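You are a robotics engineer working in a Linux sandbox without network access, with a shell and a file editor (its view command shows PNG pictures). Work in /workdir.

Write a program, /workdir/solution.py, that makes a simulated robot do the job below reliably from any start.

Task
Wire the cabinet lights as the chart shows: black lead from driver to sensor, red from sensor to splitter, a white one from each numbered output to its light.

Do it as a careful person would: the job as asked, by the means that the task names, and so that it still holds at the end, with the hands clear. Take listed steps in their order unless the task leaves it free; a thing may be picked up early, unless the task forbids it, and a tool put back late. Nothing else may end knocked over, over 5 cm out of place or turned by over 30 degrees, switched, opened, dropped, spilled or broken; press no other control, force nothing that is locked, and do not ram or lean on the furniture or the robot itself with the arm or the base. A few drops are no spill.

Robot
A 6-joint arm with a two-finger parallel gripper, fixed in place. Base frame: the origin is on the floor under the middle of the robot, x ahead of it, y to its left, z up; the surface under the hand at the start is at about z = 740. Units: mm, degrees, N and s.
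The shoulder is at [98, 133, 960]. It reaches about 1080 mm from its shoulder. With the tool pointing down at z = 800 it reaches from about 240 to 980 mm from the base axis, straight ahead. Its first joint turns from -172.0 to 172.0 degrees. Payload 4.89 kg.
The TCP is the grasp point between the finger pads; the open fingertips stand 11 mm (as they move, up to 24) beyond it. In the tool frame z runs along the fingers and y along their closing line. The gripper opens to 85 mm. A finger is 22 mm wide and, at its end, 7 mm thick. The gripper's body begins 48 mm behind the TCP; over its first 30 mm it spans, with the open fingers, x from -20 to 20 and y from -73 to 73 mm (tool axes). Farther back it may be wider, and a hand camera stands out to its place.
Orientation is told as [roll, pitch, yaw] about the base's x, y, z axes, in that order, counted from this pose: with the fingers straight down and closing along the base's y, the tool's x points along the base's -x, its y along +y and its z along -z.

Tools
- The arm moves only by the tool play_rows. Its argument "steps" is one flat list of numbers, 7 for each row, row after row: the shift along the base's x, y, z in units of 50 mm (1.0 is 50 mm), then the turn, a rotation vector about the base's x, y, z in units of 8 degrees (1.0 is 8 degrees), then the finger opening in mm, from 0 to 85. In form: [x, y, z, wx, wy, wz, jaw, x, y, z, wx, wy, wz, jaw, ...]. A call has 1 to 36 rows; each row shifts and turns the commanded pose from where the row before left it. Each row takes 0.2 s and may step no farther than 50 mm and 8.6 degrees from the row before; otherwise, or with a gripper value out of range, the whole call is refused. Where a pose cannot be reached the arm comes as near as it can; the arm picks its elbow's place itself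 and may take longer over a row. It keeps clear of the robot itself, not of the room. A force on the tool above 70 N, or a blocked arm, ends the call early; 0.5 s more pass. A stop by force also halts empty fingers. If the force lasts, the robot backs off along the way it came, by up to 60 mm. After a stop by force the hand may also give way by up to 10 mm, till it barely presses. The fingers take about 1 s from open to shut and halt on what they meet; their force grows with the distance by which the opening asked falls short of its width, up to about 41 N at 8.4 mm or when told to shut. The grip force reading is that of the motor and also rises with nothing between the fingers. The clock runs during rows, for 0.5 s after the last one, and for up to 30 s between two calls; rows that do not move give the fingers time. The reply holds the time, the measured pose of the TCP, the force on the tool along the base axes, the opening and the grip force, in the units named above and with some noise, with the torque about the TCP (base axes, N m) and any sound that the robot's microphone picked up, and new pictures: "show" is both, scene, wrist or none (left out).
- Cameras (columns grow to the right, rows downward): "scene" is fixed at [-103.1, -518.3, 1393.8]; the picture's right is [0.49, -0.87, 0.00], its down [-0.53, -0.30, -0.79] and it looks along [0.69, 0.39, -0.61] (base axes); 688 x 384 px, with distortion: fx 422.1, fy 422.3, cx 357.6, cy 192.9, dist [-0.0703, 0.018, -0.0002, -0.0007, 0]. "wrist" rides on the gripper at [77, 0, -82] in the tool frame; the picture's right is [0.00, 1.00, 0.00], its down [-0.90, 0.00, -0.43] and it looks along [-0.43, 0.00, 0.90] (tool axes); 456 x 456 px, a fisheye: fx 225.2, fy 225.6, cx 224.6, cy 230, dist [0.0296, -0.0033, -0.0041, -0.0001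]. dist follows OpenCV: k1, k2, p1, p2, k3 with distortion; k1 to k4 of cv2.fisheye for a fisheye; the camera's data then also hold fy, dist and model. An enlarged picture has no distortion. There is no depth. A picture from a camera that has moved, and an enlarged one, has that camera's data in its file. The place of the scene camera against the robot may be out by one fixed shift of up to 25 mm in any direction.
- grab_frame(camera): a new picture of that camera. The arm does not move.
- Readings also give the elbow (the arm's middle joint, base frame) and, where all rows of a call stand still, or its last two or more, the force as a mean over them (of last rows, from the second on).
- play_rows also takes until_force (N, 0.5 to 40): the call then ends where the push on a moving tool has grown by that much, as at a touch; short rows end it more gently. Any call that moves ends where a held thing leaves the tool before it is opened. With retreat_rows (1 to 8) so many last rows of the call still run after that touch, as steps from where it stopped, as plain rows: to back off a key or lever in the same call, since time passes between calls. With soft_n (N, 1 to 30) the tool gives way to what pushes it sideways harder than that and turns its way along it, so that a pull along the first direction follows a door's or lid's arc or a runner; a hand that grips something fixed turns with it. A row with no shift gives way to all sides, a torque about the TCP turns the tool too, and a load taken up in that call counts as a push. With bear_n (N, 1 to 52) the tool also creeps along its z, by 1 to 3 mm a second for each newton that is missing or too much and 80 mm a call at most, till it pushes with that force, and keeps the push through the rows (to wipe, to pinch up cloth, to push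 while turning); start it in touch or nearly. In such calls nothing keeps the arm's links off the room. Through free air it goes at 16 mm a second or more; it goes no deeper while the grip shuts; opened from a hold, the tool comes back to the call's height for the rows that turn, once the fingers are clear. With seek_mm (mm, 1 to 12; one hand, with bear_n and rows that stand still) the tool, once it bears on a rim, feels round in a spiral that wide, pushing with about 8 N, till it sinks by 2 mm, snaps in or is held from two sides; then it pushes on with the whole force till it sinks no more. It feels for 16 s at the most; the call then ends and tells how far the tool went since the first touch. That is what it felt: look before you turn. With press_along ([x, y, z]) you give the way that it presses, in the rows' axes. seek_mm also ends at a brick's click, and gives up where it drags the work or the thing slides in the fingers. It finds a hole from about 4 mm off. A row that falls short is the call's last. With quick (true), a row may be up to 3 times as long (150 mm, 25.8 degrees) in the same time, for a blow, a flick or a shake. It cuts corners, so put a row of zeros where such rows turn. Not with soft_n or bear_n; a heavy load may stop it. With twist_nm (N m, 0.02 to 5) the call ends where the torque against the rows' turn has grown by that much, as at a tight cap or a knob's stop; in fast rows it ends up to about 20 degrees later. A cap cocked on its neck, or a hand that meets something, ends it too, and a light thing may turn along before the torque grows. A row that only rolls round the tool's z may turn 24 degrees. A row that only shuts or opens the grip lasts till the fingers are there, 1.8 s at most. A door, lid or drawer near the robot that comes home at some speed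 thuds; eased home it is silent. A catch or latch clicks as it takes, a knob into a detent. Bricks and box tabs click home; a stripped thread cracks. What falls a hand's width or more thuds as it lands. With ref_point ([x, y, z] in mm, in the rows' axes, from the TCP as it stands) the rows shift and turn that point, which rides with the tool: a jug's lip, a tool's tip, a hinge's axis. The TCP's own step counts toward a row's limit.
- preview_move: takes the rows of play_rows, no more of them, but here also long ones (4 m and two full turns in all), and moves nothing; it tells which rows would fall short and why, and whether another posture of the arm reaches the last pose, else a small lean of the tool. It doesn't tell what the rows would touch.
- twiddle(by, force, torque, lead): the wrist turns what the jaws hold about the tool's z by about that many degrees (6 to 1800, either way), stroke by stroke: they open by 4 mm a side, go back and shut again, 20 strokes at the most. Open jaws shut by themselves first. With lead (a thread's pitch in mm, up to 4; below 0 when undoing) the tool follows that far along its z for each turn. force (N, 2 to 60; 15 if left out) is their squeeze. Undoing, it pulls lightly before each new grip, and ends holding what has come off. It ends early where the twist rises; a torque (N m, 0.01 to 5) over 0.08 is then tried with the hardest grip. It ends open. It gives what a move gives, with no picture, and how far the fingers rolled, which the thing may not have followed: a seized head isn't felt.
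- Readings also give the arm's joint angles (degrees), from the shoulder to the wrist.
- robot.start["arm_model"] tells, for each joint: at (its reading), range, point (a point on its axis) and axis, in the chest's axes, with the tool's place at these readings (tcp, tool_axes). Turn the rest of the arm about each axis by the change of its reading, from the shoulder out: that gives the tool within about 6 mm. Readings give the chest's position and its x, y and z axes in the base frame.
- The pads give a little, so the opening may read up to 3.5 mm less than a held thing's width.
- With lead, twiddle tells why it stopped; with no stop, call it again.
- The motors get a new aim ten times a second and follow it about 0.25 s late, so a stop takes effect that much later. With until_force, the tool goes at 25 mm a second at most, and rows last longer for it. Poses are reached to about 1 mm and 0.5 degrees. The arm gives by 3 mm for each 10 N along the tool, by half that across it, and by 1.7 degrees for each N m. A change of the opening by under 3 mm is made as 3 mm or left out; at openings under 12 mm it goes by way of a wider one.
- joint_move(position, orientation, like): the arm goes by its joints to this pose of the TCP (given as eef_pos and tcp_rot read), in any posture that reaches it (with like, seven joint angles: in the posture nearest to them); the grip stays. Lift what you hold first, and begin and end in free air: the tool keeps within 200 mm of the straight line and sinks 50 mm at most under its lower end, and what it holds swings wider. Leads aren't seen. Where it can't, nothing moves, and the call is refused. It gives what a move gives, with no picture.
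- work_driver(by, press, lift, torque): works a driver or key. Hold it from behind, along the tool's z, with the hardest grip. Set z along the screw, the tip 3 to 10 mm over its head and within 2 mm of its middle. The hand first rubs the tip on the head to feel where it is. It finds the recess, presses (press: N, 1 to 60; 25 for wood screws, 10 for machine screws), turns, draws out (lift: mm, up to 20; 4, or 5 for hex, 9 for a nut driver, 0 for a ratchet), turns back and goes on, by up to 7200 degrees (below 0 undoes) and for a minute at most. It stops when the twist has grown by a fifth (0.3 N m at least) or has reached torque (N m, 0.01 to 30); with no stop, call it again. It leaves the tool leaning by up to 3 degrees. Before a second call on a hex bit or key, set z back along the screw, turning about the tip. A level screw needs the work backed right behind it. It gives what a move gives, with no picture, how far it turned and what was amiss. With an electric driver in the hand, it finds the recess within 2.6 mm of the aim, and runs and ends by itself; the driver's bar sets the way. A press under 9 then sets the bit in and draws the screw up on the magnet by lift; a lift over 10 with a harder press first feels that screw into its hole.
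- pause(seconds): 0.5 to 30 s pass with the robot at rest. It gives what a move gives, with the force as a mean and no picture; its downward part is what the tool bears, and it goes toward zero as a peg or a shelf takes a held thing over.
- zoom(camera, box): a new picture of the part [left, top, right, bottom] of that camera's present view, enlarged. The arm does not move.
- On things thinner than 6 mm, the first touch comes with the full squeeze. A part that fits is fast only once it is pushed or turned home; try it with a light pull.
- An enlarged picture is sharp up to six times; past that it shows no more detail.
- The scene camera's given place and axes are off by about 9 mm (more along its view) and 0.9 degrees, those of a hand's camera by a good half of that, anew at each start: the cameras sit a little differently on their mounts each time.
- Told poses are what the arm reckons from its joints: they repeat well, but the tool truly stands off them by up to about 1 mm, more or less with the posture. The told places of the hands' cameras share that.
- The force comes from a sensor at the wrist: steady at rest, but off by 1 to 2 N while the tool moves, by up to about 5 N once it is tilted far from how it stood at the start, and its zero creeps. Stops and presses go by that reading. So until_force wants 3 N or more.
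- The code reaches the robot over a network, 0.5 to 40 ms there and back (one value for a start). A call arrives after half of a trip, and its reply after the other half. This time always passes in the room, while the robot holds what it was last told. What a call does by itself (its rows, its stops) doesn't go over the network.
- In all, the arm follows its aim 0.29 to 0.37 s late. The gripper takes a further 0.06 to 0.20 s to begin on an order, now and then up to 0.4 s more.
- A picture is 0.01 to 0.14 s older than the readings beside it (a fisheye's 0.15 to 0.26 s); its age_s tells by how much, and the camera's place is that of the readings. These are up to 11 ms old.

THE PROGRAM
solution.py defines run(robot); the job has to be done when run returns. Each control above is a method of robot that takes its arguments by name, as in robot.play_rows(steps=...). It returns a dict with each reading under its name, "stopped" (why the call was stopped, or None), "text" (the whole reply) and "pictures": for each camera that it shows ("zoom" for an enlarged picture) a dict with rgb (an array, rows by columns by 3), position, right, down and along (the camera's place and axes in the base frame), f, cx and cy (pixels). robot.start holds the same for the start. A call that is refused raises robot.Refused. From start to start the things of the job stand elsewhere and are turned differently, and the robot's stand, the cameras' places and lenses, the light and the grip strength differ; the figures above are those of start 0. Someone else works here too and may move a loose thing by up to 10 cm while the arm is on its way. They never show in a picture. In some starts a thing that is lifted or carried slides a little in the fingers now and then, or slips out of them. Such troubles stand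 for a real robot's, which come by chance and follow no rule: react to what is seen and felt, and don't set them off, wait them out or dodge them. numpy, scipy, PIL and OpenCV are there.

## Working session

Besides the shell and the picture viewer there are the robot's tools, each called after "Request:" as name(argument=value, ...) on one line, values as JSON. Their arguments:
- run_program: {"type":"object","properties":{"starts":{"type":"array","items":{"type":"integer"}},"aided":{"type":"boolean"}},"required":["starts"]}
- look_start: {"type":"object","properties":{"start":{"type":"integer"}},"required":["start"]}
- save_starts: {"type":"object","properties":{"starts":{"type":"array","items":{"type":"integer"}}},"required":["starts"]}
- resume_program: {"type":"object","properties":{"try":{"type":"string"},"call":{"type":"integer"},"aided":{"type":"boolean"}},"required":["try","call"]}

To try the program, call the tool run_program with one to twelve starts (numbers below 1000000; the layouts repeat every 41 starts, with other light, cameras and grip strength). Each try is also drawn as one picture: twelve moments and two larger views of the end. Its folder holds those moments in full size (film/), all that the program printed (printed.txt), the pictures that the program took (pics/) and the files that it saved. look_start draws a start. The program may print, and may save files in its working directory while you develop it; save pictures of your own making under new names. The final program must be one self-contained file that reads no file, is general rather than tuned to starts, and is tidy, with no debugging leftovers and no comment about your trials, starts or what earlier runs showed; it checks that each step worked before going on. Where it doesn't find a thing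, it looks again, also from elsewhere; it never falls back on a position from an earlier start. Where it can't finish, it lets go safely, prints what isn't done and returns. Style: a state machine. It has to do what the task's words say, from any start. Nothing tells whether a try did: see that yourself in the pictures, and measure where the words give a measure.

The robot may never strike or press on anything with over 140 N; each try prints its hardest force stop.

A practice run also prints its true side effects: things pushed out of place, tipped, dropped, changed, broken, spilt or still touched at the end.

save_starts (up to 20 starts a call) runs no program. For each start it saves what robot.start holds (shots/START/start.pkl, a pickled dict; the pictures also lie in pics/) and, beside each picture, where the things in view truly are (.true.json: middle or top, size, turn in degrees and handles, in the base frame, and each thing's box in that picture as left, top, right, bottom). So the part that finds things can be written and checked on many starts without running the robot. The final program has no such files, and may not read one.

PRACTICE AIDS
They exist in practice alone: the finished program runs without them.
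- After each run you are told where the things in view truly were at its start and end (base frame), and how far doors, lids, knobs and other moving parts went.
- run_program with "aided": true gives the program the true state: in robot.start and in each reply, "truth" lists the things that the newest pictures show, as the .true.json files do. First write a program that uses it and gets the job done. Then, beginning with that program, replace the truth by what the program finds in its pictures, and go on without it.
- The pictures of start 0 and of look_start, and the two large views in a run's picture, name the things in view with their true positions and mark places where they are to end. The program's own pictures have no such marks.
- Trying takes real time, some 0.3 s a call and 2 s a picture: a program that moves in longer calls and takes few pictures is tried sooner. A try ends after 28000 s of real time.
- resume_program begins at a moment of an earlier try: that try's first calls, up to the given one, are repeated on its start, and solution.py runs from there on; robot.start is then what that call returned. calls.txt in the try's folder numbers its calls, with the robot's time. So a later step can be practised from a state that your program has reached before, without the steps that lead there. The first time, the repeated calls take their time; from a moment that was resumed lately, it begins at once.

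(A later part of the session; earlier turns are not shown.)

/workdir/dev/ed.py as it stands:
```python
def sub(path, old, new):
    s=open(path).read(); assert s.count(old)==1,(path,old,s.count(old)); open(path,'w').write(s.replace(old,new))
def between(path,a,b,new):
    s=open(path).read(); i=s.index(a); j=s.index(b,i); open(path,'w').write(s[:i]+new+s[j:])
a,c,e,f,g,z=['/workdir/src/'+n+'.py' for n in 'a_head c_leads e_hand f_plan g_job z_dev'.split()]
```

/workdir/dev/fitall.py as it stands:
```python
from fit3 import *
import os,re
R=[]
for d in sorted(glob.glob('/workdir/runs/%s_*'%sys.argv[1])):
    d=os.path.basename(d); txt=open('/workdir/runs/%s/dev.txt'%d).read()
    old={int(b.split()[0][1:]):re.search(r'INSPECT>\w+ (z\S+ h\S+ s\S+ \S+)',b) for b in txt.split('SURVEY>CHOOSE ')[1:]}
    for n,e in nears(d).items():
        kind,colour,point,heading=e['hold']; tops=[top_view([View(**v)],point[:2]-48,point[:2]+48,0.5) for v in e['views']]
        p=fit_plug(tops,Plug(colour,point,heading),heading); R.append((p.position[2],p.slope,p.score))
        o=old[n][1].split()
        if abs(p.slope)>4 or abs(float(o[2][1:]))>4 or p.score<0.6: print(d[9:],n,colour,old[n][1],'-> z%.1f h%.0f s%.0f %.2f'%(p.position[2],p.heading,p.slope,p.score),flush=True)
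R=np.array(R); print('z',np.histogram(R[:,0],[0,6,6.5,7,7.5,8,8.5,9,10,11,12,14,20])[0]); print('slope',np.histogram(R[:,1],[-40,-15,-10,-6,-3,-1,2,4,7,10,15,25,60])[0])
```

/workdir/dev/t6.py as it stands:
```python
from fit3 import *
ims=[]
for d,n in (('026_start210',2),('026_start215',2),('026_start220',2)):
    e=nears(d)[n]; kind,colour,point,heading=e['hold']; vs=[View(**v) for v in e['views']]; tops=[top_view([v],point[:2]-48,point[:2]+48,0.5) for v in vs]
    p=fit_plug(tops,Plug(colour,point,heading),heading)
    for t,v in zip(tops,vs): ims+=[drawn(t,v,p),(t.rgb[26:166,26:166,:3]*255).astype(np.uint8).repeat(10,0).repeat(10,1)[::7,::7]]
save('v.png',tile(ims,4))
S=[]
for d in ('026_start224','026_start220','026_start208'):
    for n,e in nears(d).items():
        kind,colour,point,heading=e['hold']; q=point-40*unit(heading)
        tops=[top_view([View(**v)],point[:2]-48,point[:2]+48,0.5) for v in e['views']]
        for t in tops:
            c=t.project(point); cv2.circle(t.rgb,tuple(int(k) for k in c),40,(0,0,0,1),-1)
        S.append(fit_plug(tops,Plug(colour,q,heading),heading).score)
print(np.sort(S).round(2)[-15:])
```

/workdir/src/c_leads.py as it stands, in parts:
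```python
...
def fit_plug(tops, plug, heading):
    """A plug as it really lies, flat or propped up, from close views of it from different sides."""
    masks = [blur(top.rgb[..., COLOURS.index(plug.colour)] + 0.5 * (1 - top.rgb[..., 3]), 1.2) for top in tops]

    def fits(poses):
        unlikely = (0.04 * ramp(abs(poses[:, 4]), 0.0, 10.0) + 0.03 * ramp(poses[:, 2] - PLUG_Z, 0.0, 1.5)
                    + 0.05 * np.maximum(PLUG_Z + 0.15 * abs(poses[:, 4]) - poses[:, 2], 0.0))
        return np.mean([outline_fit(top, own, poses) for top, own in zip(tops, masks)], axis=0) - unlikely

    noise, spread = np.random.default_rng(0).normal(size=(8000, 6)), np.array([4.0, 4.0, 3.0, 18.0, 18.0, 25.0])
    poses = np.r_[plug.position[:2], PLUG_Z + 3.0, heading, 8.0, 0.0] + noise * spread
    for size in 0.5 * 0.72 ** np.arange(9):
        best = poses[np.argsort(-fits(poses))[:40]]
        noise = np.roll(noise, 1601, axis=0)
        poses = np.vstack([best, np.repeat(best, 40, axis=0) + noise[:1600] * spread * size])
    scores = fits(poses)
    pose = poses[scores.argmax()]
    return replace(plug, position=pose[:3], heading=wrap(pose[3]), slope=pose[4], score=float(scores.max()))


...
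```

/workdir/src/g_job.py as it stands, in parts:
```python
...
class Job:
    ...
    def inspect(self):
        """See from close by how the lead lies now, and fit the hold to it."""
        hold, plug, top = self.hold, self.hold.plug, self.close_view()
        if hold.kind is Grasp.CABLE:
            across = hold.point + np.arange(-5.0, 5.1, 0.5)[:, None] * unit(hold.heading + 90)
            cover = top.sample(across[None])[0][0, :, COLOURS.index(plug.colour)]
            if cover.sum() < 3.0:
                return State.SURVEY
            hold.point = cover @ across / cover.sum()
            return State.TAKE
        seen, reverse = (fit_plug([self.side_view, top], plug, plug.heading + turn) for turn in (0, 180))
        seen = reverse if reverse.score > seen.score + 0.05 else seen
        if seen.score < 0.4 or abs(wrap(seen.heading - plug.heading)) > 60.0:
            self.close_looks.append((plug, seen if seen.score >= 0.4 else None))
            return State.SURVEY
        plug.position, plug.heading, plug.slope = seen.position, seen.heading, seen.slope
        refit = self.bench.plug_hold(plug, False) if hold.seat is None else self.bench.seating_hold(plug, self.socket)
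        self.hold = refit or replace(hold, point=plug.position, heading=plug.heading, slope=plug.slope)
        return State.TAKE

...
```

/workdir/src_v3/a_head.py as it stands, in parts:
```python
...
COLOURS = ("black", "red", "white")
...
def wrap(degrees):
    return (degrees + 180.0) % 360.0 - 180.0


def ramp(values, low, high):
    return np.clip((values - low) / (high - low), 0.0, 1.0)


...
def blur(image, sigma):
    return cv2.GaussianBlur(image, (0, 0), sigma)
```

View /workdir/dev/v.png

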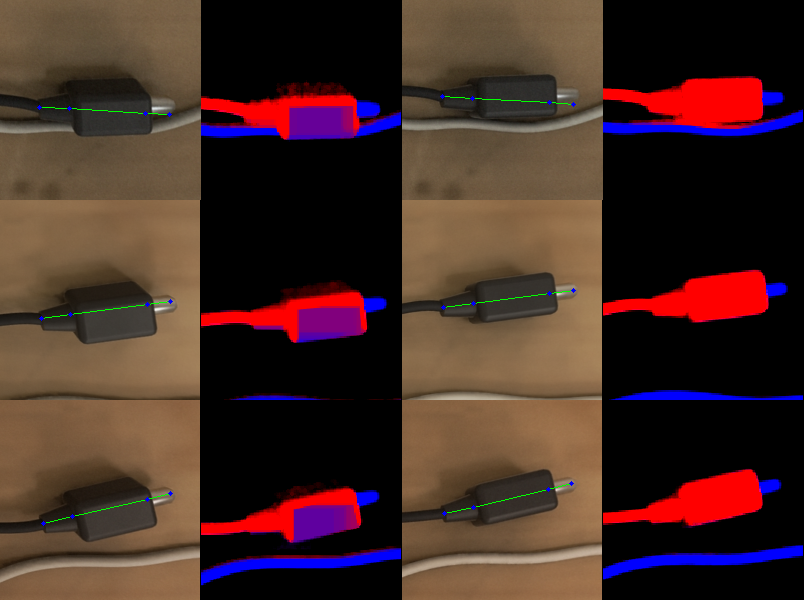

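```bash
cd /workdir; python - <<'E'
exec(open('dev/ed.py').read())
sub(c,'''    masks = [blur(top.rgb[..., COLOURS.index(plug.colour)] + 0.5 * (1 - top.rgb[..., 3]), 1.2) for top in tops]
''','''    shades = np.float32({"black": (1, 0, 0.7), "red": (0, 1, 0), "white": (0, 0, 1)}[plug.colour])
    masks = [blur(ramp(top.rgb[..., :3] @ shades, 0.1, 0.8) + 0.5 * (1 - top.rgb[..., 3]), 1.2) for top in tops]
''')
sub(c,'''    """A plug as it really lies, flat or propped up, from close views of it from different sides."""
''','''    """A plug as it really lies, flat or propped up, from close views of it from different sides.

    A black plug's top may shine, so some white counts for it too.
    """
''')
sub(g,'''        if seen.score < 0.4 or abs(wrap(seen.heading - plug.heading)) > 60.0:
            self.close_looks.append((plug, seen if seen.score >= 0.4 else None))
''','''        seen = seen if seen.score > 0.33 else None
        if not seen or abs(wrap(seen.heading - plug.heading)) > 60.0:
            self.close_looks.append((plug, seen))
''')
E
cd dev; sed -i 's/or p.score<0.6:/or p.score<0.6 or colour=="black" and p.score<0.7:/' fitall.py; python fitall.py 026; python t6.py
```

```text
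192 2 black z8.2 h-25 s1 0.71/0.46 -> z7.7 h-25 s0 0.69
194 1 black z8.4 h-4 s0 0.70/0.46 -> z8.0 h-4 s-0 0.68
195 1 black z7.7 h-7 s-1 0.73/0.50 -> z7.0 h-7 s0 0.69
195 2 black z13.3 h39 s14 0.75/0.52 -> z13.3 h39 s13 0.66
195 10 white z10.2 h176 s7 0.69/0.58 -> z10.4 h176 s4 0.67
208 2 black z7.3 h31 s3 0.63/0.39 -> z7.2 h31 s1 0.69
208 4 red z18.1 h67 s42 0.69/0.58 -> z18.2 h67 s42 0.67
208 5 white z6.5 h12 s16 0.47/0.38 -> z7.0 h1 s0 0.43
208 8 white z7.7 h9 s3 0.53/0.46 -> z7.0 h6 s0 0.53
208 9 white z10.1 h15 s-6 0.65/0.74 -> z10.3 h16 s0 0.64
210 2 black z8.7 h-3 s-3 0.44/0.27 -> z7.0 h-4 s-0 0.57
210 6 white z13.9 h177 s25 0.76/0.58 -> z13.9 h177 s26 0.72
215 2 black z7.5 h8 s0 0.57/0.35 -> z8.1 h7 s-0 0.67
215 10 white z9.3 h-176 s-5 0.83/0.69 -> z9.0 h-175 s-3 0.82
221 2 black z11.8 h38 s20 0.74/0.56 -> z11.8 h39 s20 0.57
221 8 white z11.3 h169 s-6 0.73/0.61 -> z11.0 h169 s-4 0.69
224 1 black z8.6 h-14 s-3 0.64/0.44 -> z9.0 h-13 s-0 0.52
224 2 black z7.8 h-6 s0 0.58/0.35 -> z7.7 h-6 s0 0.67
224 5 white z6.8 h3 s8 0.78/0.65 -> z7.0 h-1 s0 0.65
226 2 black z10.3 h24 s2 0.78/0.57 -> z11.1 h24 s1 0.60
226 4 red z17.0 h68 s39 0.71/0.58 -> z16.9 h68 s39 0.69
226 5 red z13.5 h30 s7 0.87/0.62 -> z13.7 h30 s6 0.83
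227 2 black z10.1 h33 s8 0.77/0.56 -> z10.4 h33 s5 0.62
z [ 0  0  2 82 30 11  4  7  5  5  3  2]
slope [  0   0   0   1   4 138   1   2   0   1   1   3]
[0.15 0.15 0.15 0.15 0.15 0.15 0.16 0.17 0.2  0.2  0.21 0.21 0.22 0.24
 0.31]
```

```bash
cd /workdir; ls; cat build.sh; wc -l src/*.py; cat src/a_head.py src/b_rail.py
```

```text
__pycache__
build.sh
dev
pics
runs
shots
solution.py
src
src_v2
src_v3
start0
#!/bin/sh
cd /workdir; cat src/[a-g]_*.py > solution.py; [ "$1" = dev ] && cat src/z_dev.py >> solution.py; python -m py_compile solution.py
  190 src/a_head.py
   90 src/b_rail.py
  306 src/c_leads.py
  148 src/e_hand.py
  279 src/f_plan.py
  411 src/g_job.py
   14 src/z_collect.py
   74 src/z_dev.py
 1512 total
"""Wire the cabinet lights: twelve barrel plugs go into the sockets of a rail.

Positions are kept in the rail frame: the origin is on the table under the driver's socket,
x runs along the rail towards the lights, y points into the sockets and z is up (mm, degrees).
"""
import itertools
from collections import Counter
from dataclasses import dataclass, replace
from enum import Enum, auto
from functools import lru_cache

import cv2
import numpy as np
from scipy.optimize import least_squares
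from scipy.spatial import cKDTree
from scipy.spatial.distance import cdist
from scipy.spatial.transform import Rotation

# The rail and its sockets.
TABLE_Z = 740.0
SOCKET_Z = 37.5
SOCKET_X = {
    "driver out": 0.0, "sensor in": 80.0, "sensor out": 120.0, "splitter in": 200.0,
    "output 1": 253.0, "output 2": 289.0, "output 3": 325.0, "output 4": 361.0,
    "light 1": 450.0, "light 2": 535.0, "light 3": 620.0, "light 4": 705.0,
}
RAIL_ENDS = (-115.0, 775.0)
RAIL_HEIGHT = 60.0
FACING = 90.0
TABLE_EDGE = -272.0

# The leads.
COLOURS = ("black", "red", "white")
CABLE_LENGTH = {"black": 212.0, "red": 235.0, "white": 500.0}
CABLE_Z = 2.0
PLUG_Z = 7.0
BODY = 13.0
SLEEVE = 23.0
HANG = 78.0
CHART = [("black", "driver out", "sensor in"), ("red", "sensor out", "splitter in"),
         *(("white", f"light {n}", f"output {n}") for n in (4, 3, 2, 1))]

# The hand.
ARM_ROOT = np.array([60.0, 0.0, 960.0])
MAST = np.array([-183.0, -111.0, 0.0])
BITE = 19.0
HOVER = 80.0
CARRY_Z = 58.0
SURVEY_EYES = np.array([[340.0, -120.0, 400.0], [220.0, -125.0, 380.0], [470.0, -125.0, 380.0]])
SIGHTING_STATIONS = [
    ((290, -130, 260), 90, [(190, 370), (440, 630), (-10, 210)]),
    ((380, -100, 210), 150, [(240, 460)]),
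    ((580, -85, 180), 90, [(440, 540), (610, 710)]),
    ((230, -100, 210), 30, [(190, 370)]),
    ((130, -85, 180), 90, [(-10, 10), (190, 300)]),
]
STANCES = np.array(list(itertools.product(range(-180, 180, 15), range(-36, 37, 12), range(-75, 31, 15))), float)
MOST_ROUNDS = 45

UP = np.array([0.0, 0.0, 1.0])
FAR_AWAY = np.array([-1e4, 1e4, 99.0, 0.0])
TOOL_DOWN = np.diag([-1.0, 1.0, -1.0])


# ---------------------------------------------------------------- geometry

def unit(degrees):
    """Level unit vector with this heading."""
    angle = np.radians(degrees)
    return np.stack([np.cos(angle), np.sin(angle), np.zeros_like(angle)], axis=-1)


def heading_of(vector):
    return np.degrees(np.arctan2(vector[..., 1], vector[..., 0]))


def wrap(degrees):
    return (degrees + 180.0) % 360.0 - 180.0


def ramp(values, low, high):
    return np.clip((values - low) / (high - low), 0.0, 1.0)


def nearest(points, things):
    """The level distance from each point to the nearest of the things."""
    return cKDTree(things[:, :2]).query(points[..., :2])[0]


def attitude(angles):
    """Rotation by heading, then roll about that heading, then pitch (nose down is positive)."""
    return Rotation.from_euler("ZXY", angles, degrees=True).as_matrix()


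def tool_axes(angles):
    return attitude(angles) @ TOOL_DOWN


@dataclass
class Frame:
    """A level frame on the table, given by its origin and heading in the base frame."""
    x: float = 0.0
    y: float = 0.0
    heading: float = 0.0
    z: float = TABLE_Z

    @property
    def axes(self):
        return attitude([self.heading, 0.0, 0.0])

    def to_base(self, points):
        return np.asarray(points, float) @ self.axes.T + [self.x, self.y, self.z]

    def from_base(self, points):
        return (np.asarray(points, float) - [self.x, self.y, self.z]) @ self.axes


@dataclass
class View:
    """A picture with its camera; the rows of `axes` are right, down and along."""
    rgb: np.ndarray
    position: np.ndarray
    axes: np.ndarray
    focal: np.ndarray
    centre: np.ndarray
    model: str
    dist: np.ndarray

    @classmethod
    def of(cls, picture):
        u, _, vt = np.linalg.svd(np.array([picture[k] for k in ("right", "down", "along")], float))
        return cls(np.asarray(picture["rgb"]), np.array(picture["position"], float), u @ vt,
                   np.array([picture["f"], picture.get("fy", picture["f"])], float),
                   np.array([picture["cx"], picture["cy"]], float) - 0.5,
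                   picture.get("model", "pinhole"), np.array(picture.get("dist", []), float))

    def seated(self, mount):
        """The view with its mounting error (shift and turn in camera axes) taken out."""
        turn = Rotation.from_rotvec(mount[3:], degrees=True).as_matrix()
        return replace(self, position=self.position + mount[:3] @ self.axes, axes=turn.T @ self.axes)

    def within(self, frame):
        return replace(self, position=frame.from_base(self.position), axes=self.axes @ frame.axes)

    def project(self, points):
        q = (np.asarray(points, float) - self.position) @ self.axes.T
        k = self.dist
        if self.model == "fisheye":
            r = np.maximum(np.hypot(q[..., 0], q[..., 1]), 1e-9)
            t = np.arctan2(r, q[..., 2])
            scale = t * np.polyval([k[3], k[2], k[1], k[0], 1.0], t * t) / r
        else:
            scale = 1.0 / np.maximum(q[..., 2], 1e-3)
            if len(k):
                r2 = np.minimum((q[..., 0] ** 2 + q[..., 1] ** 2) * scale ** 2, 2.0)
                scale = scale * np.polyval([k[4], k[1], k[0], 1.0], r2)
        return q[..., :2] * scale[..., None] * self.focal + self.centre

    def locate(self, pixels, z):
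        """The points at height z that these pixels of an undistorted picture show."""
        flat = (np.asarray(pixels, float) - self.centre) / self.focal
        rays = flat @ self.axes[:2] + self.axes[2]
        return self.position + rays * ((z - self.position[2]) / rays[..., 2])[..., None]

    def margin(self, pixels):
        """How far these pixels lie inside the picture."""
        height, width = self.rgb.shape[:2]
        x, y = pixels[..., 0], pixels[..., 1]
        inside = np.minimum(np.minimum(x, width - 1 - x), np.minimum(y, height - 1 - y))
        if self.model == "fisheye":
            inside = np.minimum(inside, 0.53 * width - np.hypot(x - self.centre[0], y - self.centre[1]))
        return inside

    def sample(self, points, image=None):
        """The picture (or an image made from it) on a grid of points, and each one's margin."""
        pixels = np.clip(self.project(points), -1e4, 1e4).astype(np.float32)
        image = self.rgb if image is None else image
        values = cv2.remap(image, pixels, None, cv2.INTER_LINEAR, borderMode=cv2.BORDER_REPLICATE)
        return values, self.margin(pixels)


def level_grid(xs, ys, z):
    x, y = np.meshgrid(xs, ys)
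    return np.stack([x, y, np.full_like(x, z)], axis=-1)


def blur(image, sigma):
    return cv2.GaussianBlur(image, (0, 0), sigma)


# ---------------------------------------------------------------- finding the rail

def rail_candidates(view):
    """Rough rail frames with their scores, best first: a grey bar with one dark box, on wood."""
    cell, middle = 8.0, 335.0
    ticks = np.arange(-1500.0, 1500.0, cell)
    grid = level_grid(ticks, ticks, TABLE_Z + 50.0)
    rgb, margin = view.sample(grid, blur(view.rgb, 0.8))
    seen = (margin > 0).astype(np.float32)
    log = np.log(rgb.astype(np.float32) + 6.0)

    def contrast(image, scale):
        around = blur(image * seen, 12) / (blur(seen, 12) + 1e-3)
        return np.clip((image - around) / scale, -1, 1) * seen

    grey, bright = contrast(log[..., 2] - log[..., 0], 0.2), contrast(log.mean(axis=-1), 0.5)
    offsets = level_grid(np.arange(-60, 61) * cell, np.arange(-60, 61) * cell, 0.0)
    found = []
    for heading in np.arange(-180.0, 180.0, 2.5):
        x, y = offsets @ unit(heading) + middle, offsets @ unit(heading + 90)

        def mean_over(*boxes):
            mask = sum((x > x0) & (x < x1) & (y > y0) & (y < y1) for x0, x1, y0, y1 in boxes)
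            return (mask / mask.sum()).astype(np.float32)

        bar = (mean_over((-75, 745, -8, 72)) - 0.5 * mean_over((-75, 745, -118, -58))
               - 0.2 * mean_over((-75, 745, 112, 142))
               - 0.3 * mean_over((-140, -110, -8, 82), (780, 810, -8, 82)))
        boxes = 0.5 * (mean_over((-70, 35, -8, 47), (200, 395, -8, 47)) - mean_over((77, 153, -8, 47)))
        score = (cv2.filter2D(grey, -1, bar, borderType=cv2.BORDER_CONSTANT)
                 + cv2.filter2D(bright, -1, boxes, borderType=cv2.BORDER_CONSTANT))
        score[(grid @ unit(heading + 90) < 250) | (np.hypot(grid[..., 0], grid[..., 1]) > 1150)] = -9
        best = np.unravel_index(score.argmax(), score.shape)
        origin = grid[best] - middle * unit(heading)
        found.append((float(score[best]), Frame(origin[0], origin[1], heading)))
    distinct = []
    for score, frame in sorted(found, key=lambda pair: -pair[0]):
        if all(np.hypot(frame.x - f.x, frame.y - f.y) > 150 or abs(wrap(frame.heading - f.heading)) > 18
               for _, f in distinct):
            distinct.append((score, frame))
    return distinct[:3]


def find_sockets(view, slack, y):
    """Pixels of the holes in the white devices, by name, sought on a face at y within `slack` mm."""
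    cell, half = 0.25, 22
    xs, zs = np.arange(-50.0, 755.0, cell), np.arange(-45.0, 45.0, cell) + SOCKET_Z
    x, z = np.meshgrid(xs, zs)
    face, margin = view.sample(np.stack([x, np.full_like(x, y), z], axis=-1),
                               blur(view.rgb.astype(np.float32).mean(axis=-1), 0.7))
    radius = np.hypot(*np.mgrid[-half:half + 1, -half:half + 1]) * cell
    hole = np.clip(radius - 2.6, 0, 1).astype(np.float32)
    match = np.pad(cv2.matchTemplate(face, hole, cv2.TM_CCOEFF_NORMED), half)
    match[(margin < 15) | (blur(face, 4) > 0.7 * blur(face, 16))] = 0
    row = int(np.argmin(abs(zs - SOCKET_Z)))
    columns = {name: int(np.argmin(abs(xs - at))) for name, at in SOCKET_X.items() if "sensor" not in name}
    reach, near = int(slack / cell), int(3.0 / cell)
    peaks = cv2.dilate(np.clip(match - 0.6, 0, 1), np.ones((2 * near + 1, 2 * near + 1), np.uint8))
    votes = sum(peaks[row - reach:row + reach + 1, c - reach:c + reach + 1] for c in columns.values())
    votes = blur(votes, 4) - 0.1 * np.hypot(*np.mgrid[-reach:reach + 1, -reach:reach + 1]) / reach
    down, across = np.array(np.unravel_index(votes.argmax(), votes.shape)) - reach
    pixels = {}
    for name, column in columns.items():
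        top, left = row + down - 2 * near, column + across - 2 * near
        window = match[top:top + 4 * near + 1, left:left + 4 * near + 1]
        if window.size and window.max() > 0.8:
            weight = np.clip(window - 0.9 * window.max(), 0, None)
            i, j = (np.indices(window.shape) * weight).sum(axis=(1, 2)) / weight.sum()
            pixels[name] = view.project([xs[0] + (left + j) * cell, y, zs[0] + (top + i) * cell])
    return pixels


def fit_rail(sightings, frame):
    """The rail frame, the hand camera's mounting error and the misses (mm) of the sightings."""
    def misses(p):
        rail, rows = Frame(*p[:3]), []
        for view, pixels in sightings:
            camera = view.seated(p[3:]).within(rail)
            for name, pixel in pixels.items():
                socket = np.array([SOCKET_X[name], 0.0, SOCKET_Z])
                depth = (socket - camera.position) @ camera.axes[2]
                rows.append((camera.project(socket) - pixel) * depth / camera.focal)
        return np.reshape(rows, (-1, 2))

    first = np.array([frame.x, frame.y, frame.heading, 0, 0, 0, 0, 0, 0])
    spread = np.array([40, 40, 3, 6, 6, 6, 0.6, 0.6, 0.6])
    fit = least_squares(lambda p: np.r_[misses(p).ravel() / 0.3, (p - first) / spread], first, loss="soft_l1")
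    return Frame(*fit.x[:3]), fit.x[3:], np.linalg.norm(misses(fit.x), axis=1)
```

```bash
cd /workdir; cat src/c_leads.py src/e_hand.py
```

```text
# ---------------------------------------------------------------- seeing the leads

@dataclass(eq=False)
class Plug:
    """A plug by the middle of its body; `cable` runs from its sleeve to that of its mate.

    `reverse` is the same plug read the other way round, where the picture allows that too;
    `margin` tells how much better this mate fits than any other.
    """
    colour: str
    position: np.ndarray
    heading: float
    score: float = 1.0
    slope: float = 0.0
    socket: str = ""
    reverse: "Plug" = None
    mate: "Plug" = None
    cable: np.ndarray = None
    margin: float = 0.0

    @classmethod
    def seated(cls, colour, socket):
        return cls(colour, np.array([SOCKET_X[socket], -BODY, SOCKET_Z]), FACING, socket=socket)

    @property
    def wired(self):
        return bool(self.socket and self.mate.socket)

    def at(self, along):
        return self.position + np.multiply.outer(along, unit(self.heading))


def lead_masks(rgb, table):
    """How black, red and white each pixel is, judged against the wood around it."""
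    def spread(image):
        small = cv2.resize(image, None, fx=0.125, fy=0.125, interpolation=cv2.INTER_AREA)
        return cv2.resize(blur(small, 4) + 0.02 * blur(small, 16), image.shape[1::-1])

    log = np.log(blur(rgb.astype(np.float32), 0.7) + 8.0)
    warm, ruddy = log[..., 0] - log[..., 2], log[..., 0] - log[..., 1]
    wood = table & (warm > np.percentile(warm[table], 70) - 0.2) & (ruddy < np.median(ruddy[table]) + 0.2)
    wood = wood.astype(np.float32)
    r, g, b = np.moveaxis(log - spread(log * wood[..., None]) / (spread(wood)[..., None] + 1e-9), -1, 0)
    grey, dark = ramp(b - r, 0.08, 0.28), ramp(-g, 0.25, 0.55)
    black = cv2.dilate(grey * dark, cv2.getStructuringElement(cv2.MORPH_CROSS, (3, 3)))
    sheen = cv2.morphologyEx(black, cv2.MORPH_CLOSE, np.ones((27, 27), np.uint8)) * grey * ramp(-g, -0.15, 0.05)
    return np.stack([np.maximum(black, sheen), ramp(r - g, 0.15, 0.45), grey * (1 - np.maximum(dark, sheen))], axis=-1)


def top_view(views, low, high, cell):
    """Pictures taken from one point, joined into one of the table as seen straight down.

    Its channels tell how black, red and white a spot is, and whether it was seen.
    """
    grid = level_grid(np.arange(low[0], high[0], cell), np.arange(high[1], low[1], -cell), 0.0)
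    table = (grid[..., 1] > TABLE_EDGE + 3) & (grid[..., 1] < -2)
    table[:, [0, -1]] = False
    image = np.zeros(grid.shape[:2] + (4,), np.float32)
    deepest = np.zeros(grid.shape[:2])
    for view in views:
        rgb, margin = view.sample(grid)
        better = table & (margin > deepest)
        if better.sum() > 100:
            image[better, :3], image[better, 3] = lead_masks(rgb, table & (margin > 0))[better], 1.0
            deepest[better] = margin[better]
    eye = views[0].position
    return View(image, eye, np.diag([1.0, -1.0, -1.0]), np.full(2, eye[2] / cell),
                np.array([eye[0] - low[0], high[1] - eye[1]]) / cell, "pinhole", np.zeros(0))


def plug_fit(top, own, poses):
    """How well a lying plug explains the mask `own`, for each pose (x, y, heading, added width)."""
    centre = np.c_[poses[:, :2], np.full(len(poses), PLUG_Z)]
    ahead, left = unit(poses[:, 2]), unit(poses[:, 2] + 90)
    slant = (centre - top.position) / (top.position[2] - PLUG_Z)
    lean_x, lean_y = (np.sum(slant * axis, axis=1, keepdims=True) for axis in (ahead, left))
    long, wide = (half + 5 * abs(lean) + 2 * np.hypot(1, lean) for half, lean in ((11, lean_x), (5, lean_y)))
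    wide = wide + np.clip(poses[:, 3:], -1.0, 3.0)

    def mean(x, y):
        x, y = np.broadcast_arrays(x + 0 * long, y)
        return top.sample(centre[:, None] + x[..., None] * ahead[:, None] + y[..., None] * left[:, None], own)[0].mean(1)

    run, side = np.repeat([-8.0, -4.0, 0.0, 4.0, 8.0], 2), np.tile([-1.0, 1.0], 5)
    run = run + 5 * lean_x * side * np.clip(3 * lean_y, -1, 1)
    end, corner = np.repeat([-1.0, 1.0], 2), np.tile([-1.0, 1.0], 2)
    drift = 5 * lean_y * end * np.clip(3 * lean_x, -1, 1)
    flanks = mean(run, side * (wide - 1.3)), mean(run, side * (wide + 1.3))
    ends = (mean(end * (long - 1.3), 4.0 * corner + drift),
            mean(end * (long + 1.5), (5.6 - 0.6 * end) * corner + drift))
    sleeve = mean(np.array([-20.0, -20.0, -22.0, -26.0, -29.0, -32.0]), np.array([-2.5, 2.5, 0, 0, 0, 0]))
    beyond = mean(np.array([26.0, 29.0, 32.0]), 0.0)
    body = mean(np.tile([-9.0, -3.0, 3.0, 9.0], 2), np.repeat([-2.5, 2.5], 4))
    return (0.4 * flanks[0] - 0.3 * flanks[1] + 0.3 * ends[0] - 0.25 * ends[1]
            + 0.3 * sleeve - 0.15 * beyond + 0.5 * (body - 1) - 0.02 * abs(poses[:, 3]))


def find_plugs(top, colour):
    """The plugs of this colour that lie in the top view, the clearest first."""
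    cell = top.position[2] / top.focal[0]
    own, seen = top.rgb[..., COLOURS.index(colour)], top.rgb[..., 3]
    own = cv2.morphologyEx(own, cv2.MORPH_CLOSE, np.ones((int(2 / cell) | 1,) * 2, np.uint8))
    solid = (own > 0.4) | (seen < 0.5) & (blur(own, 4 / cell) > 0.15)
    depth = cv2.distanceTransform(solid.astype(np.uint8), cv2.DIST_L2, 5) * cell * (own > 0.4)
    stride = int(round(2.0 / cell))
    spots = top.locate(np.argwhere(depth[::stride, ::stride] > 4.5)[:, ::-1] * stride, PLUG_Z)
    if not len(spots):
        return []
    own = blur(own + 0.5 * (1 - seen), 0.6 / cell)
    poses = np.array([(x, y, heading, 0.0) for x, y, _ in spots for heading in range(-180, 180, 10)])
    scores = np.concatenate([plug_fit(top, own, part) for part in np.array_split(poses, len(poses) // 20000 + 1)])
    nudges = np.array(list(itertools.product((-1, 0, 1), (-1, 0, 1), (-5, 0, 5), (-1, 0, 1))), float)

    def settle(pose):
        for size in (2.0, 1.0, 1.0, 0.5, 0.5, 0.25):
            fits = plug_fit(top, own, pose + size * nudges)
            pose = pose + size * nudges[fits.argmax()]
        return Plug(colour, np.array([pose[0], pose[1], PLUG_Z]), wrap(pose[2]), float(fits.max()))

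    plugs = []
    while scores.max() > 0.3:
        pose = poses[scores.argmax()]
        plug, reverse = sorted((settle(pose), settle(pose + [0, 0, 180, 0])), key=lambda p: -p.score)
        plug.reverse = reverse if reverse.score > plug.score - 0.25 else None
        plugs.append(plug)
        offsets = poses[:, :2] - pose[:2]
        scores[(abs(offsets @ unit(pose[2])[:2]) < 20) & (abs(offsets @ unit(pose[2] + 90)[:2]) < 11)] = -1
    return sorted((p for p in plugs if p.score > 0.42), key=lambda p: -p.score)


def outline_fit(top, own, poses):
    """How well the outline of a plug matches the mask, for each pose (x, y, z, heading, slope, spin)."""
    def flat(points):
        return top.locate(top.project(points), PLUG_Z)

    def cover(points):
        return top.sample(points.reshape(len(poses), -1, 3), own)[0].reshape(points.shape[:-1])

    centre = poses[:, None, :3]
    axes = Rotation.from_euler("ZYX", poses[:, 3:], degrees=True).as_matrix().swapaxes(1, 2)
    spokes = axes * np.array([[11.0], [5.0], [5.0]])
    seen = flat(centre + spokes) - flat(centre)
    normals = unit(heading_of(seen) + 90)
    edges = (np.sign(normals @ seen.swapaxes(1, 2)) * (1 - np.eye(3))) @ spokes
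    which, sides = np.repeat([0, 0, 0, 0, 1, 1, 2, 2], 2), np.tile([[-1.0], [1.0]], (8, 1))
    shares = np.repeat([-0.9, -0.3, 0.3, 0.9, -0.7, 0.7, -0.7, 0.7], 2)[:, None]
    rim, outward = flat(centre + sides * edges[:, which] + shares * spokes[:, which]), sides * normals[:, which]
    weights = np.linalg.norm(seen, axis=-1)[:, which] / np.where(which, 2.0, 4.0)
    weights *= ramp(abs(np.sum((rim + 3.2 * outward - flat(centre)) * normals[:, :1], axis=-1)), 3.0, 5.0)
    body = np.sum(weights * (cover(rim + 0.9 * outward) - cover(rim + 3.2 * outward)), axis=1) / weights.sum(axis=1)
    sleeve = flat(centre - np.repeat([18.0, 22.0, 27.0], 2)[:, None] * axes[:, :1])
    across = normals[:, :1] * np.tile([[-1.0], [1.0]], (3, 1))
    radii = np.repeat([3.5, 3.1, 2.0], 2)[:, None]
    stem = np.mean(cover(sleeve + (radii - 1.1) * across) - cover(sleeve + (radii + 1.2) * across), axis=1)
    middle = cover(flat(centre + np.array([[-0.7], [0.0], [0.7]]) * spokes[:, :1])).mean(axis=1)
    return 0.7 * body + 0.3 * stem + 0.5 * (middle - 1)


def fit_plug(tops, plug, heading):
    """A plug as it really lies, flat or propped up, from close views of it from different sides.

    A black plug's top may shine, so some white counts for it too.
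    """
    shades = np.float32({"black": (1, 0, 0.7), "red": (0, 1, 0), "white": (0, 0, 1)}[plug.colour])
    masks = [blur(ramp(top.rgb[..., :3] @ shades, 0.1, 0.8) + 0.5 * (1 - top.rgb[..., 3]), 1.2) for top in tops]

    def fits(poses):
        unlikely = (0.04 * ramp(abs(poses[:, 4]), 0.0, 10.0) + 0.03 * ramp(poses[:, 2] - PLUG_Z, 0.0, 1.5)
                    + 0.05 * np.maximum(PLUG_Z + 0.15 * abs(poses[:, 4]) - poses[:, 2], 0.0))
        return np.mean([outline_fit(top, own, poses) for top, own in zip(tops, masks)], axis=0) - unlikely

    noise, spread = np.random.default_rng(0).normal(size=(8000, 6)), np.array([4.0, 4.0, 3.0, 18.0, 18.0, 25.0])
    poses = np.r_[plug.position[:2], PLUG_Z + 3.0, heading, 8.0, 0.0] + noise * spread
    for size in 0.5 * 0.72 ** np.arange(9):
        best = poses[np.argsort(-fits(poses))[:40]]
        noise = np.roll(noise, 1601, axis=0)
        poses = np.vstack([best, np.repeat(best, 40, axis=0) + noise[:1600] * spread * size])
    scores = fits(poses)
    pose = poses[scores.argmax()]
    return replace(plug, position=pose[:3], heading=wrap(pose[3]), slope=pose[4], score=float(scores.max()))


def looks_empty(top, socket):
    """Whether the place in front of this socket is in sight and shows no plug."""
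    pixels = top.sample(Plug.seated("", socket).at(-np.arange(14.0, 24.0))[None])[0][0]
    return pixels[:, 3].min() > 0.5 and pixels[:, :3].sum(axis=1).mean() < 0.4


def cable_costs(top, colour):
    """For each pixel, the cost of a step of this colour's cable through it."""
    cell = top.position[2] / top.focal[0]
    own, others = top.rgb[..., COLOURS.index(colour)], top.rgb[..., :3].sum(axis=-1)

    def depth(mask):
        return cv2.distanceTransform((mask > 0.5).astype(np.uint8), cv2.DIST_L2, 5) * cell

    on_own = 3.0 * (1 - np.minimum(blur(depth(own), 0.5 / cell) / 1.7, 1)) ** 2
    hidden = 0.6 + 2.4 * (1 - np.minimum(blur(depth(others), 0.5 / cell) / 1.7, 1)) ** 2
    unseen = np.linspace(0.9, 0.3, len(own))[:, None]
    return np.where(top.rgb[..., 3] > 0.5, np.minimum(on_own, hidden), unseen).astype(np.float32)


def droop(run, plug):
    """Height of a cable at this distance from a plug's sleeve."""
    share = np.clip(run / (135.0 if plug.socket else 30.0), 0, 1)
    return CABLE_Z + (plug.position[2] - CABLE_Z) * (1 - share * share * (3 - 2 * share))


def follow_cable(top, costs, plug, ends):
    """Beam search along the cable of a plug: the cheapest way (cost, points) to each of the ends.

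    The entry for None is the cheapest way of the lead's length, wherever it ends.
    """
    step, length = 5.0, CABLE_LENGTH[plug.colour]
    turns = np.array([-26.0, -17.0, -10.0, -4.5, 0.0, 4.5, 10.0, 17.0, 26.0])
    aside = np.arange(-4.5, 5.0, 1.5)
    points = plug.at(-SLEEVE) + aside[:, None] * unit(plug.heading + 90)
    headings, total = np.full(len(aside), plug.heading + 180.0), (aside / 3.0) ** 2
    stages, ways = [(points, None)], {}

    def way_to(index):
        way = []
        for stage_points, parents in reversed(stages):
            way.append(stage_points[index])
            index = index if parents is None else parents[index]
        return np.array(way[::-1])

    for run in np.arange(step, length + 45.0, step):
        headings = headings[:, None] + turns
        z = droop(run, plug)
        if ends and all(end.socket for end in ends):
            z = max(z, droop(length - run, ends[0]))
        rise = z - points[0, 2]
        moves = np.sqrt(step ** 2 - rise ** 2) * unit(headings) + rise * UP
        misfit = sum(top.sample(points[:, None] + share * moves, costs)[0] for share in (0.5, 1.0)) / 2
        total = (total[:, None] + misfit + (turns / 22.0) ** 2).ravel()
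        points, headings = (points[:, None] + moves).reshape(-1, 3), headings.ravel()
        order = np.argsort(total)
        order = order[total[order] < total[order[0]] + 20.0]
        cells = np.round(np.c_[points[order, :2] / 1.5, headings[order] % 360 / 9.0]).astype(np.int64)
        keep = order[np.sort(np.unique(cells @ [1 << 24, 1 << 8, 1], return_index=True)[1])[:1500]]
        points, headings, total = points[keep], headings[keep], total[keep]
        stages.append((points, keep // len(turns)))
        if run <= length < run + step:
            ways[None] = total[0], way_to(0)
        for end in ends if run > length - 60.0 else ():
            offsets = top.locate(top.project(end.at(-SLEEVE)), z) - points
            ahead, aside = offsets @ unit(end.heading), offsets @ unit(end.heading + 90)
            slack = 7.0 if plug.socket or end.socket else 5.0
            cost = (total + (aside / 3.0) ** 2 + (wrap(headings - end.heading) / 35.0) ** 2
                    + 0.5 * ((run + ahead - length) / slack) ** 2 + 99.0 * (abs(ahead - 3.0) > 3.5))
            if cost.min() < ways.get(end, (90.0,))[0]:
                ways[end] = cost.min(), np.vstack([way_to(cost.argmin()), end.at(-SLEEVE)])
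    return ways


def cheapest_pairs(plugs, count, prices, barred=None):
    """The cheapest `count` leads (total, pairs) from these plugs; a lead's second plug may be None."""
    @lru_cache(None)
    def solve(left, wanted):
        if not wanted or not left:
            return (np.inf if wanted or any(plug.socket for plug in left) else 0.0), ()
        first, rest = left[0], left[1:]
        options = [(np.inf, ()) if first.socket else solve(rest, wanted)]
        for other in rest + (None,):
            if (first, other) != barred:
                total, pairs = solve(tuple(plug for plug in rest if plug is not other), wanted - 1)
                options.append((total + prices[first, other], pairs + ((first, other),)))
        return min(options, key=lambda option: option[0])

    return solve(tuple(plugs), count)


def pair_up(top, costs, plugs, count, surcharge):
    """The plugs of `count` leads, each with its mate and cable, by the cheapest set of traced cables.

    `surcharge(a, b)` adds what is known of a pair from the moves so far.
    A mate that is out of sight is put at the end of its cable, with a score of zero.
    """
    readings = {reading: plug for plug in plugs for reading in (plug, plug.reverse) if reading}
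    traced = {}
    for start, plug in readings.items():
        ends = [end for end, other in readings.items() if other is not plug and not other.socket]
        for end, (cost, way) in follow_cable(top, costs, start, ends).items():
            other = readings.get(end)
            cost += 50.0 * (2.0 - start.score - end.score) if end else 50.0 * (1.0 - start.score) + 130.0
            if cost < traced.get((plug, other), (np.inf,))[0]:
                traced[plug, other], traced[other, plug] = (cost, start, way), (cost, end, way[::-1])
    prices = {(plug, None): traced[plug, None][0] for plug in plugs}
    for a, b in itertools.combinations(plugs, 2):
        untraced = np.inf if a.socket and b.socket else 90.0 + 130.0 * (2.0 - a.score - b.score)
        prices[a, b] = traced.get((a, b), (untraced,))[0] + surcharge(a, b)
    least, pairs = cheapest_pairs(plugs, min(count, len(plugs)), prices)
    found = []
    for a, b in pairs:
        margin = cheapest_pairs(plugs, len(pairs), prices, (a, b))[0] - least
        for plug, mate in ((a, b), (b, a)) if b else ((a, b),):
            _, reading, plug.cable = traced.get((plug, mate), traced[plug, None])
            plug.position, plug.heading, plug.mate, plug.margin = reading.position, reading.heading, mate, margin
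        if not b:
            heading = heading_of(a.cable[-1] - a.cable[-4])
            a.mate = Plug(a.colour, a.cable[-1] + SLEEVE * unit(heading), heading, 0.0, mate=a, cable=a.cable[::-1])
        found += [a, a.mate]
    return found


# ---------------------------------------------------------------- the arm and its camera

class Hand:
    """Moves the tool and takes pictures, all in the rail frame."""

    def __init__(self, robot):
        self.robot = robot
        self.reading = robot.start
        self.rail = Frame()
        self.mount = np.zeros(6)
        self.jaw = 85.0
        self.heard = ""             # the sounds of the last move
        self.popped = False         # whether a plug has been heard to come out
        self.lens = View.of(robot.start["pictures"]["wrist"])
        position, axes = np.array(self.reading["eef_pos"], float), self._told_attitude() @ TOOL_DOWN
        self.lens = replace(self.lens, position=(self.lens.position - position) @ axes, axes=self.lens.axes @ axes)
        self._aim_at_reading()

    def _told_attitude(self):
        return Rotation.from_euler("xyz", self.reading["tcp_rot"], degrees=True).as_matrix()

    def _aim_at_reading(self):
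        self._aim = np.array(self.reading["eef_pos"], float)
        self._aim_angles = Rotation.from_matrix(self._told_attitude()).as_euler("ZXY", degrees=True)
        joints = self.reading["joint angles"]
        wound = joints[0] - joints[-1]
        self._aim_angles[0] = wound + wrap(self._aim_angles[0] - wound)

    @property
    def position(self):
        return self.rail.from_base(self.reading["eef_pos"])

    @property
    def axes(self):
        return self.rail.axes.T @ self._told_attitude() @ TOOL_DOWN

    @property
    def aim(self):
        return self.rail.from_base(self._aim)

    @property
    def angles(self):
        return self._aim_angles - [self.rail.heading, 0.0, 0.0]

    @property
    def force(self):
        return np.array(self.reading.get("mean force", self.reading["wrist_force"])) @ self.rail.axes

    @property
    def width(self):
        return self.reading["width"]

    def posture(self, positions, angles):
        """The room to spare (mm) and the last joint's angle, for the tool in these poses.

        The room ends where the arm is stretched out, folded up or against the mast on its stand.
        """
        axes = self.rail.axes @ tool_axes(angles)
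        nose, along = -axes[..., 0], axes[..., 2]
        wrist = self.rail.to_base(positions) - 242.0 * along - ARM_ROOT
        radius = np.maximum(np.hypot(wrist[..., 0], wrist[..., 1]), 135.0)
        swing = heading_of(wrist) - np.degrees(np.arcsin(134.0 / radius))
        ahead, side = unit(swing), unit(swing + 90)
        link = np.cross(along, side)
        square = np.linalg.norm(link, axis=-1) + 1e-9
        arm = wrist - 134.0 * side - 100.0 * link / square[..., None]
        span = np.linalg.norm(arm, axis=-1)
        bend = np.arccos(np.clip((425.0 ** 2 + span ** 2 - 392.0 ** 2) / (850.0 * span), -1, 1))
        elbow = 425.0 * np.cos(np.arctan2(arm[..., 2], np.sum(arm * ahead, axis=-1)) + bend)
        to_mast = np.hypot(np.maximum(elbow - ahead @ MAST + 5.0, 0), side @ MAST - 7.0)
        spare = np.min([803.0 - span, span - 200.0, radius - 150.0, 300.0 * (square - 0.55),
                        2.0 * (to_mast - 157.0)], axis=0)
        twist = np.arctan2(np.sum(along * np.cross(link, nose), axis=-1), np.sum(link * nose, axis=-1))
        return spare, np.degrees(twist)

    def reaches(self, positions, angles):
        spare, twist = self.posture(positions, angles)
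        return bool(np.all(spare > 0) and np.all(abs(twist) < 163.0))

    def move(self, position=None, angles=None, jaw=None, step=40.0, turn=7.5, rest=0, **limits):
        """Go straight to a pose, `step` mm a row; tell whether the move ran to its end."""
        self.jaw = self.jaw if jaw is None else float(jaw)
        goal = self._aim if position is None else self.rail.to_base(position)
        goal_angles = self._aim_angles
        if angles is not None:
            twist = self.posture(self.rail.from_base(goal), angles)[1]
            wound = np.degrees(np.arctan2(goal[1], goal[0] - 60.0)) - 10.0 - twist
            goal_angles = np.array([wound + wrap(angles[0] + self.rail.heading - wound), *angles[1:]])
        shift, change = goal - self._aim, goal_angles - self._aim_angles
        count = int(max(1, np.ceil(np.linalg.norm(shift) / step), np.ceil(np.linalg.norm(change) / turn)))
        stages = Rotation.from_euler("ZXY", np.linspace(self._aim_angles, goal_angles, count + 1), degrees=True)
        turns = (stages[1:] * stages[:-1].inv()).as_rotvec(degrees=True)
        rows = [[*shift / count / 50.0, *w / 8.0, self.jaw] for w in turns] + [[0.0] * 6 + [self.jaw]] * rest
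        self.heard = ""
        for first in range(0, len(rows), 36):
            self.reading = self.robot.play_rows(steps=np.ravel(rows[first:first + 36]).tolist(), **limits)
            self.heard += str(self.reading.get("heard", ""))
            self.popped |= "pop" in self.heard
            if self.reading["stopped"] or "out of reach" in self.reading["text"]:
                self._aim_at_reading()
                return False
        self._aim, self._aim_angles = goal, goal_angles
        return True

    def settle(self, position=None, angles=None, **options):
        """Move in free air and come to rest; later moves count from where the tool is measured."""
        arrived = self.move(position, angles, rest=2, **options)
        self._aim_at_reading()
        return arrived

    def camera(self):
        """The hand camera as it stands now, in the rail frame."""
        lens = self.lens.seated(self.mount)
        return replace(lens, position=self.position + self.axes @ lens.position, axes=lens.axes @ self.axes.T)

    def corrected(self, view):
        return view.seated(self.mount).within(self.rail)

    def wide(self):
        return View.of(self.robot.grab_frame(camera="wrist")["pictures"]["wrist"])

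    def zoom(self, points):
        """An enlarged picture, as told, that takes in these points."""
        camera, lens = self.camera(), self.lens
        q = (np.reshape(points, (-1, 3)) - camera.position) @ camera.axes.T
        flat = q[:, :2] / np.maximum(q[:, 2:], 0.3 * np.linalg.norm(q, axis=1, keepdims=True))
        window = np.r_[flat.min(axis=0), flat.max(axis=0)]

        def spanned(box):
            corners = (np.array(list(itertools.product(box[0::2], box[1::2]))) - lens.centre) / lens.focal
            bent = np.linalg.norm(corners, axis=1, keepdims=True) + 1e-9
            corners = corners / bent * np.tan(np.minimum(bent / (1 + lens.dist[0] * bent ** 2), 1.4))
            return np.r_[corners.min(axis=0), corners.max(axis=0)]

        size = np.array(lens.rgb.shape[1::-1], float)
        pixels = camera.project(np.reshape(points, (-1, 3)))
        box = least_squares(lambda b: spanned(b) - window, np.r_[pixels.min(axis=0), pixels.max(axis=0)]).x
        middle = np.clip((box[:2] + box[2:]) / 2, 14, size - 14)
        half = np.maximum(abs(box[2:] - box[:2]) / 2, 12)
        box = np.clip(np.r_[middle - half, middle + half], 0, np.r_[size, size])
        return View.of(self.robot.zoom(camera="wrist", box=box.tolist())["pictures"]["zoom"])

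    def look_from(self, eye, heading=FACING, pitch=0.0):
        """Bring the camera to this point."""
        angles = (heading, 0.0, pitch)
        return self.settle(eye - tool_axes(angles) @ self.lens.seated(self.mount).position, angles)
```

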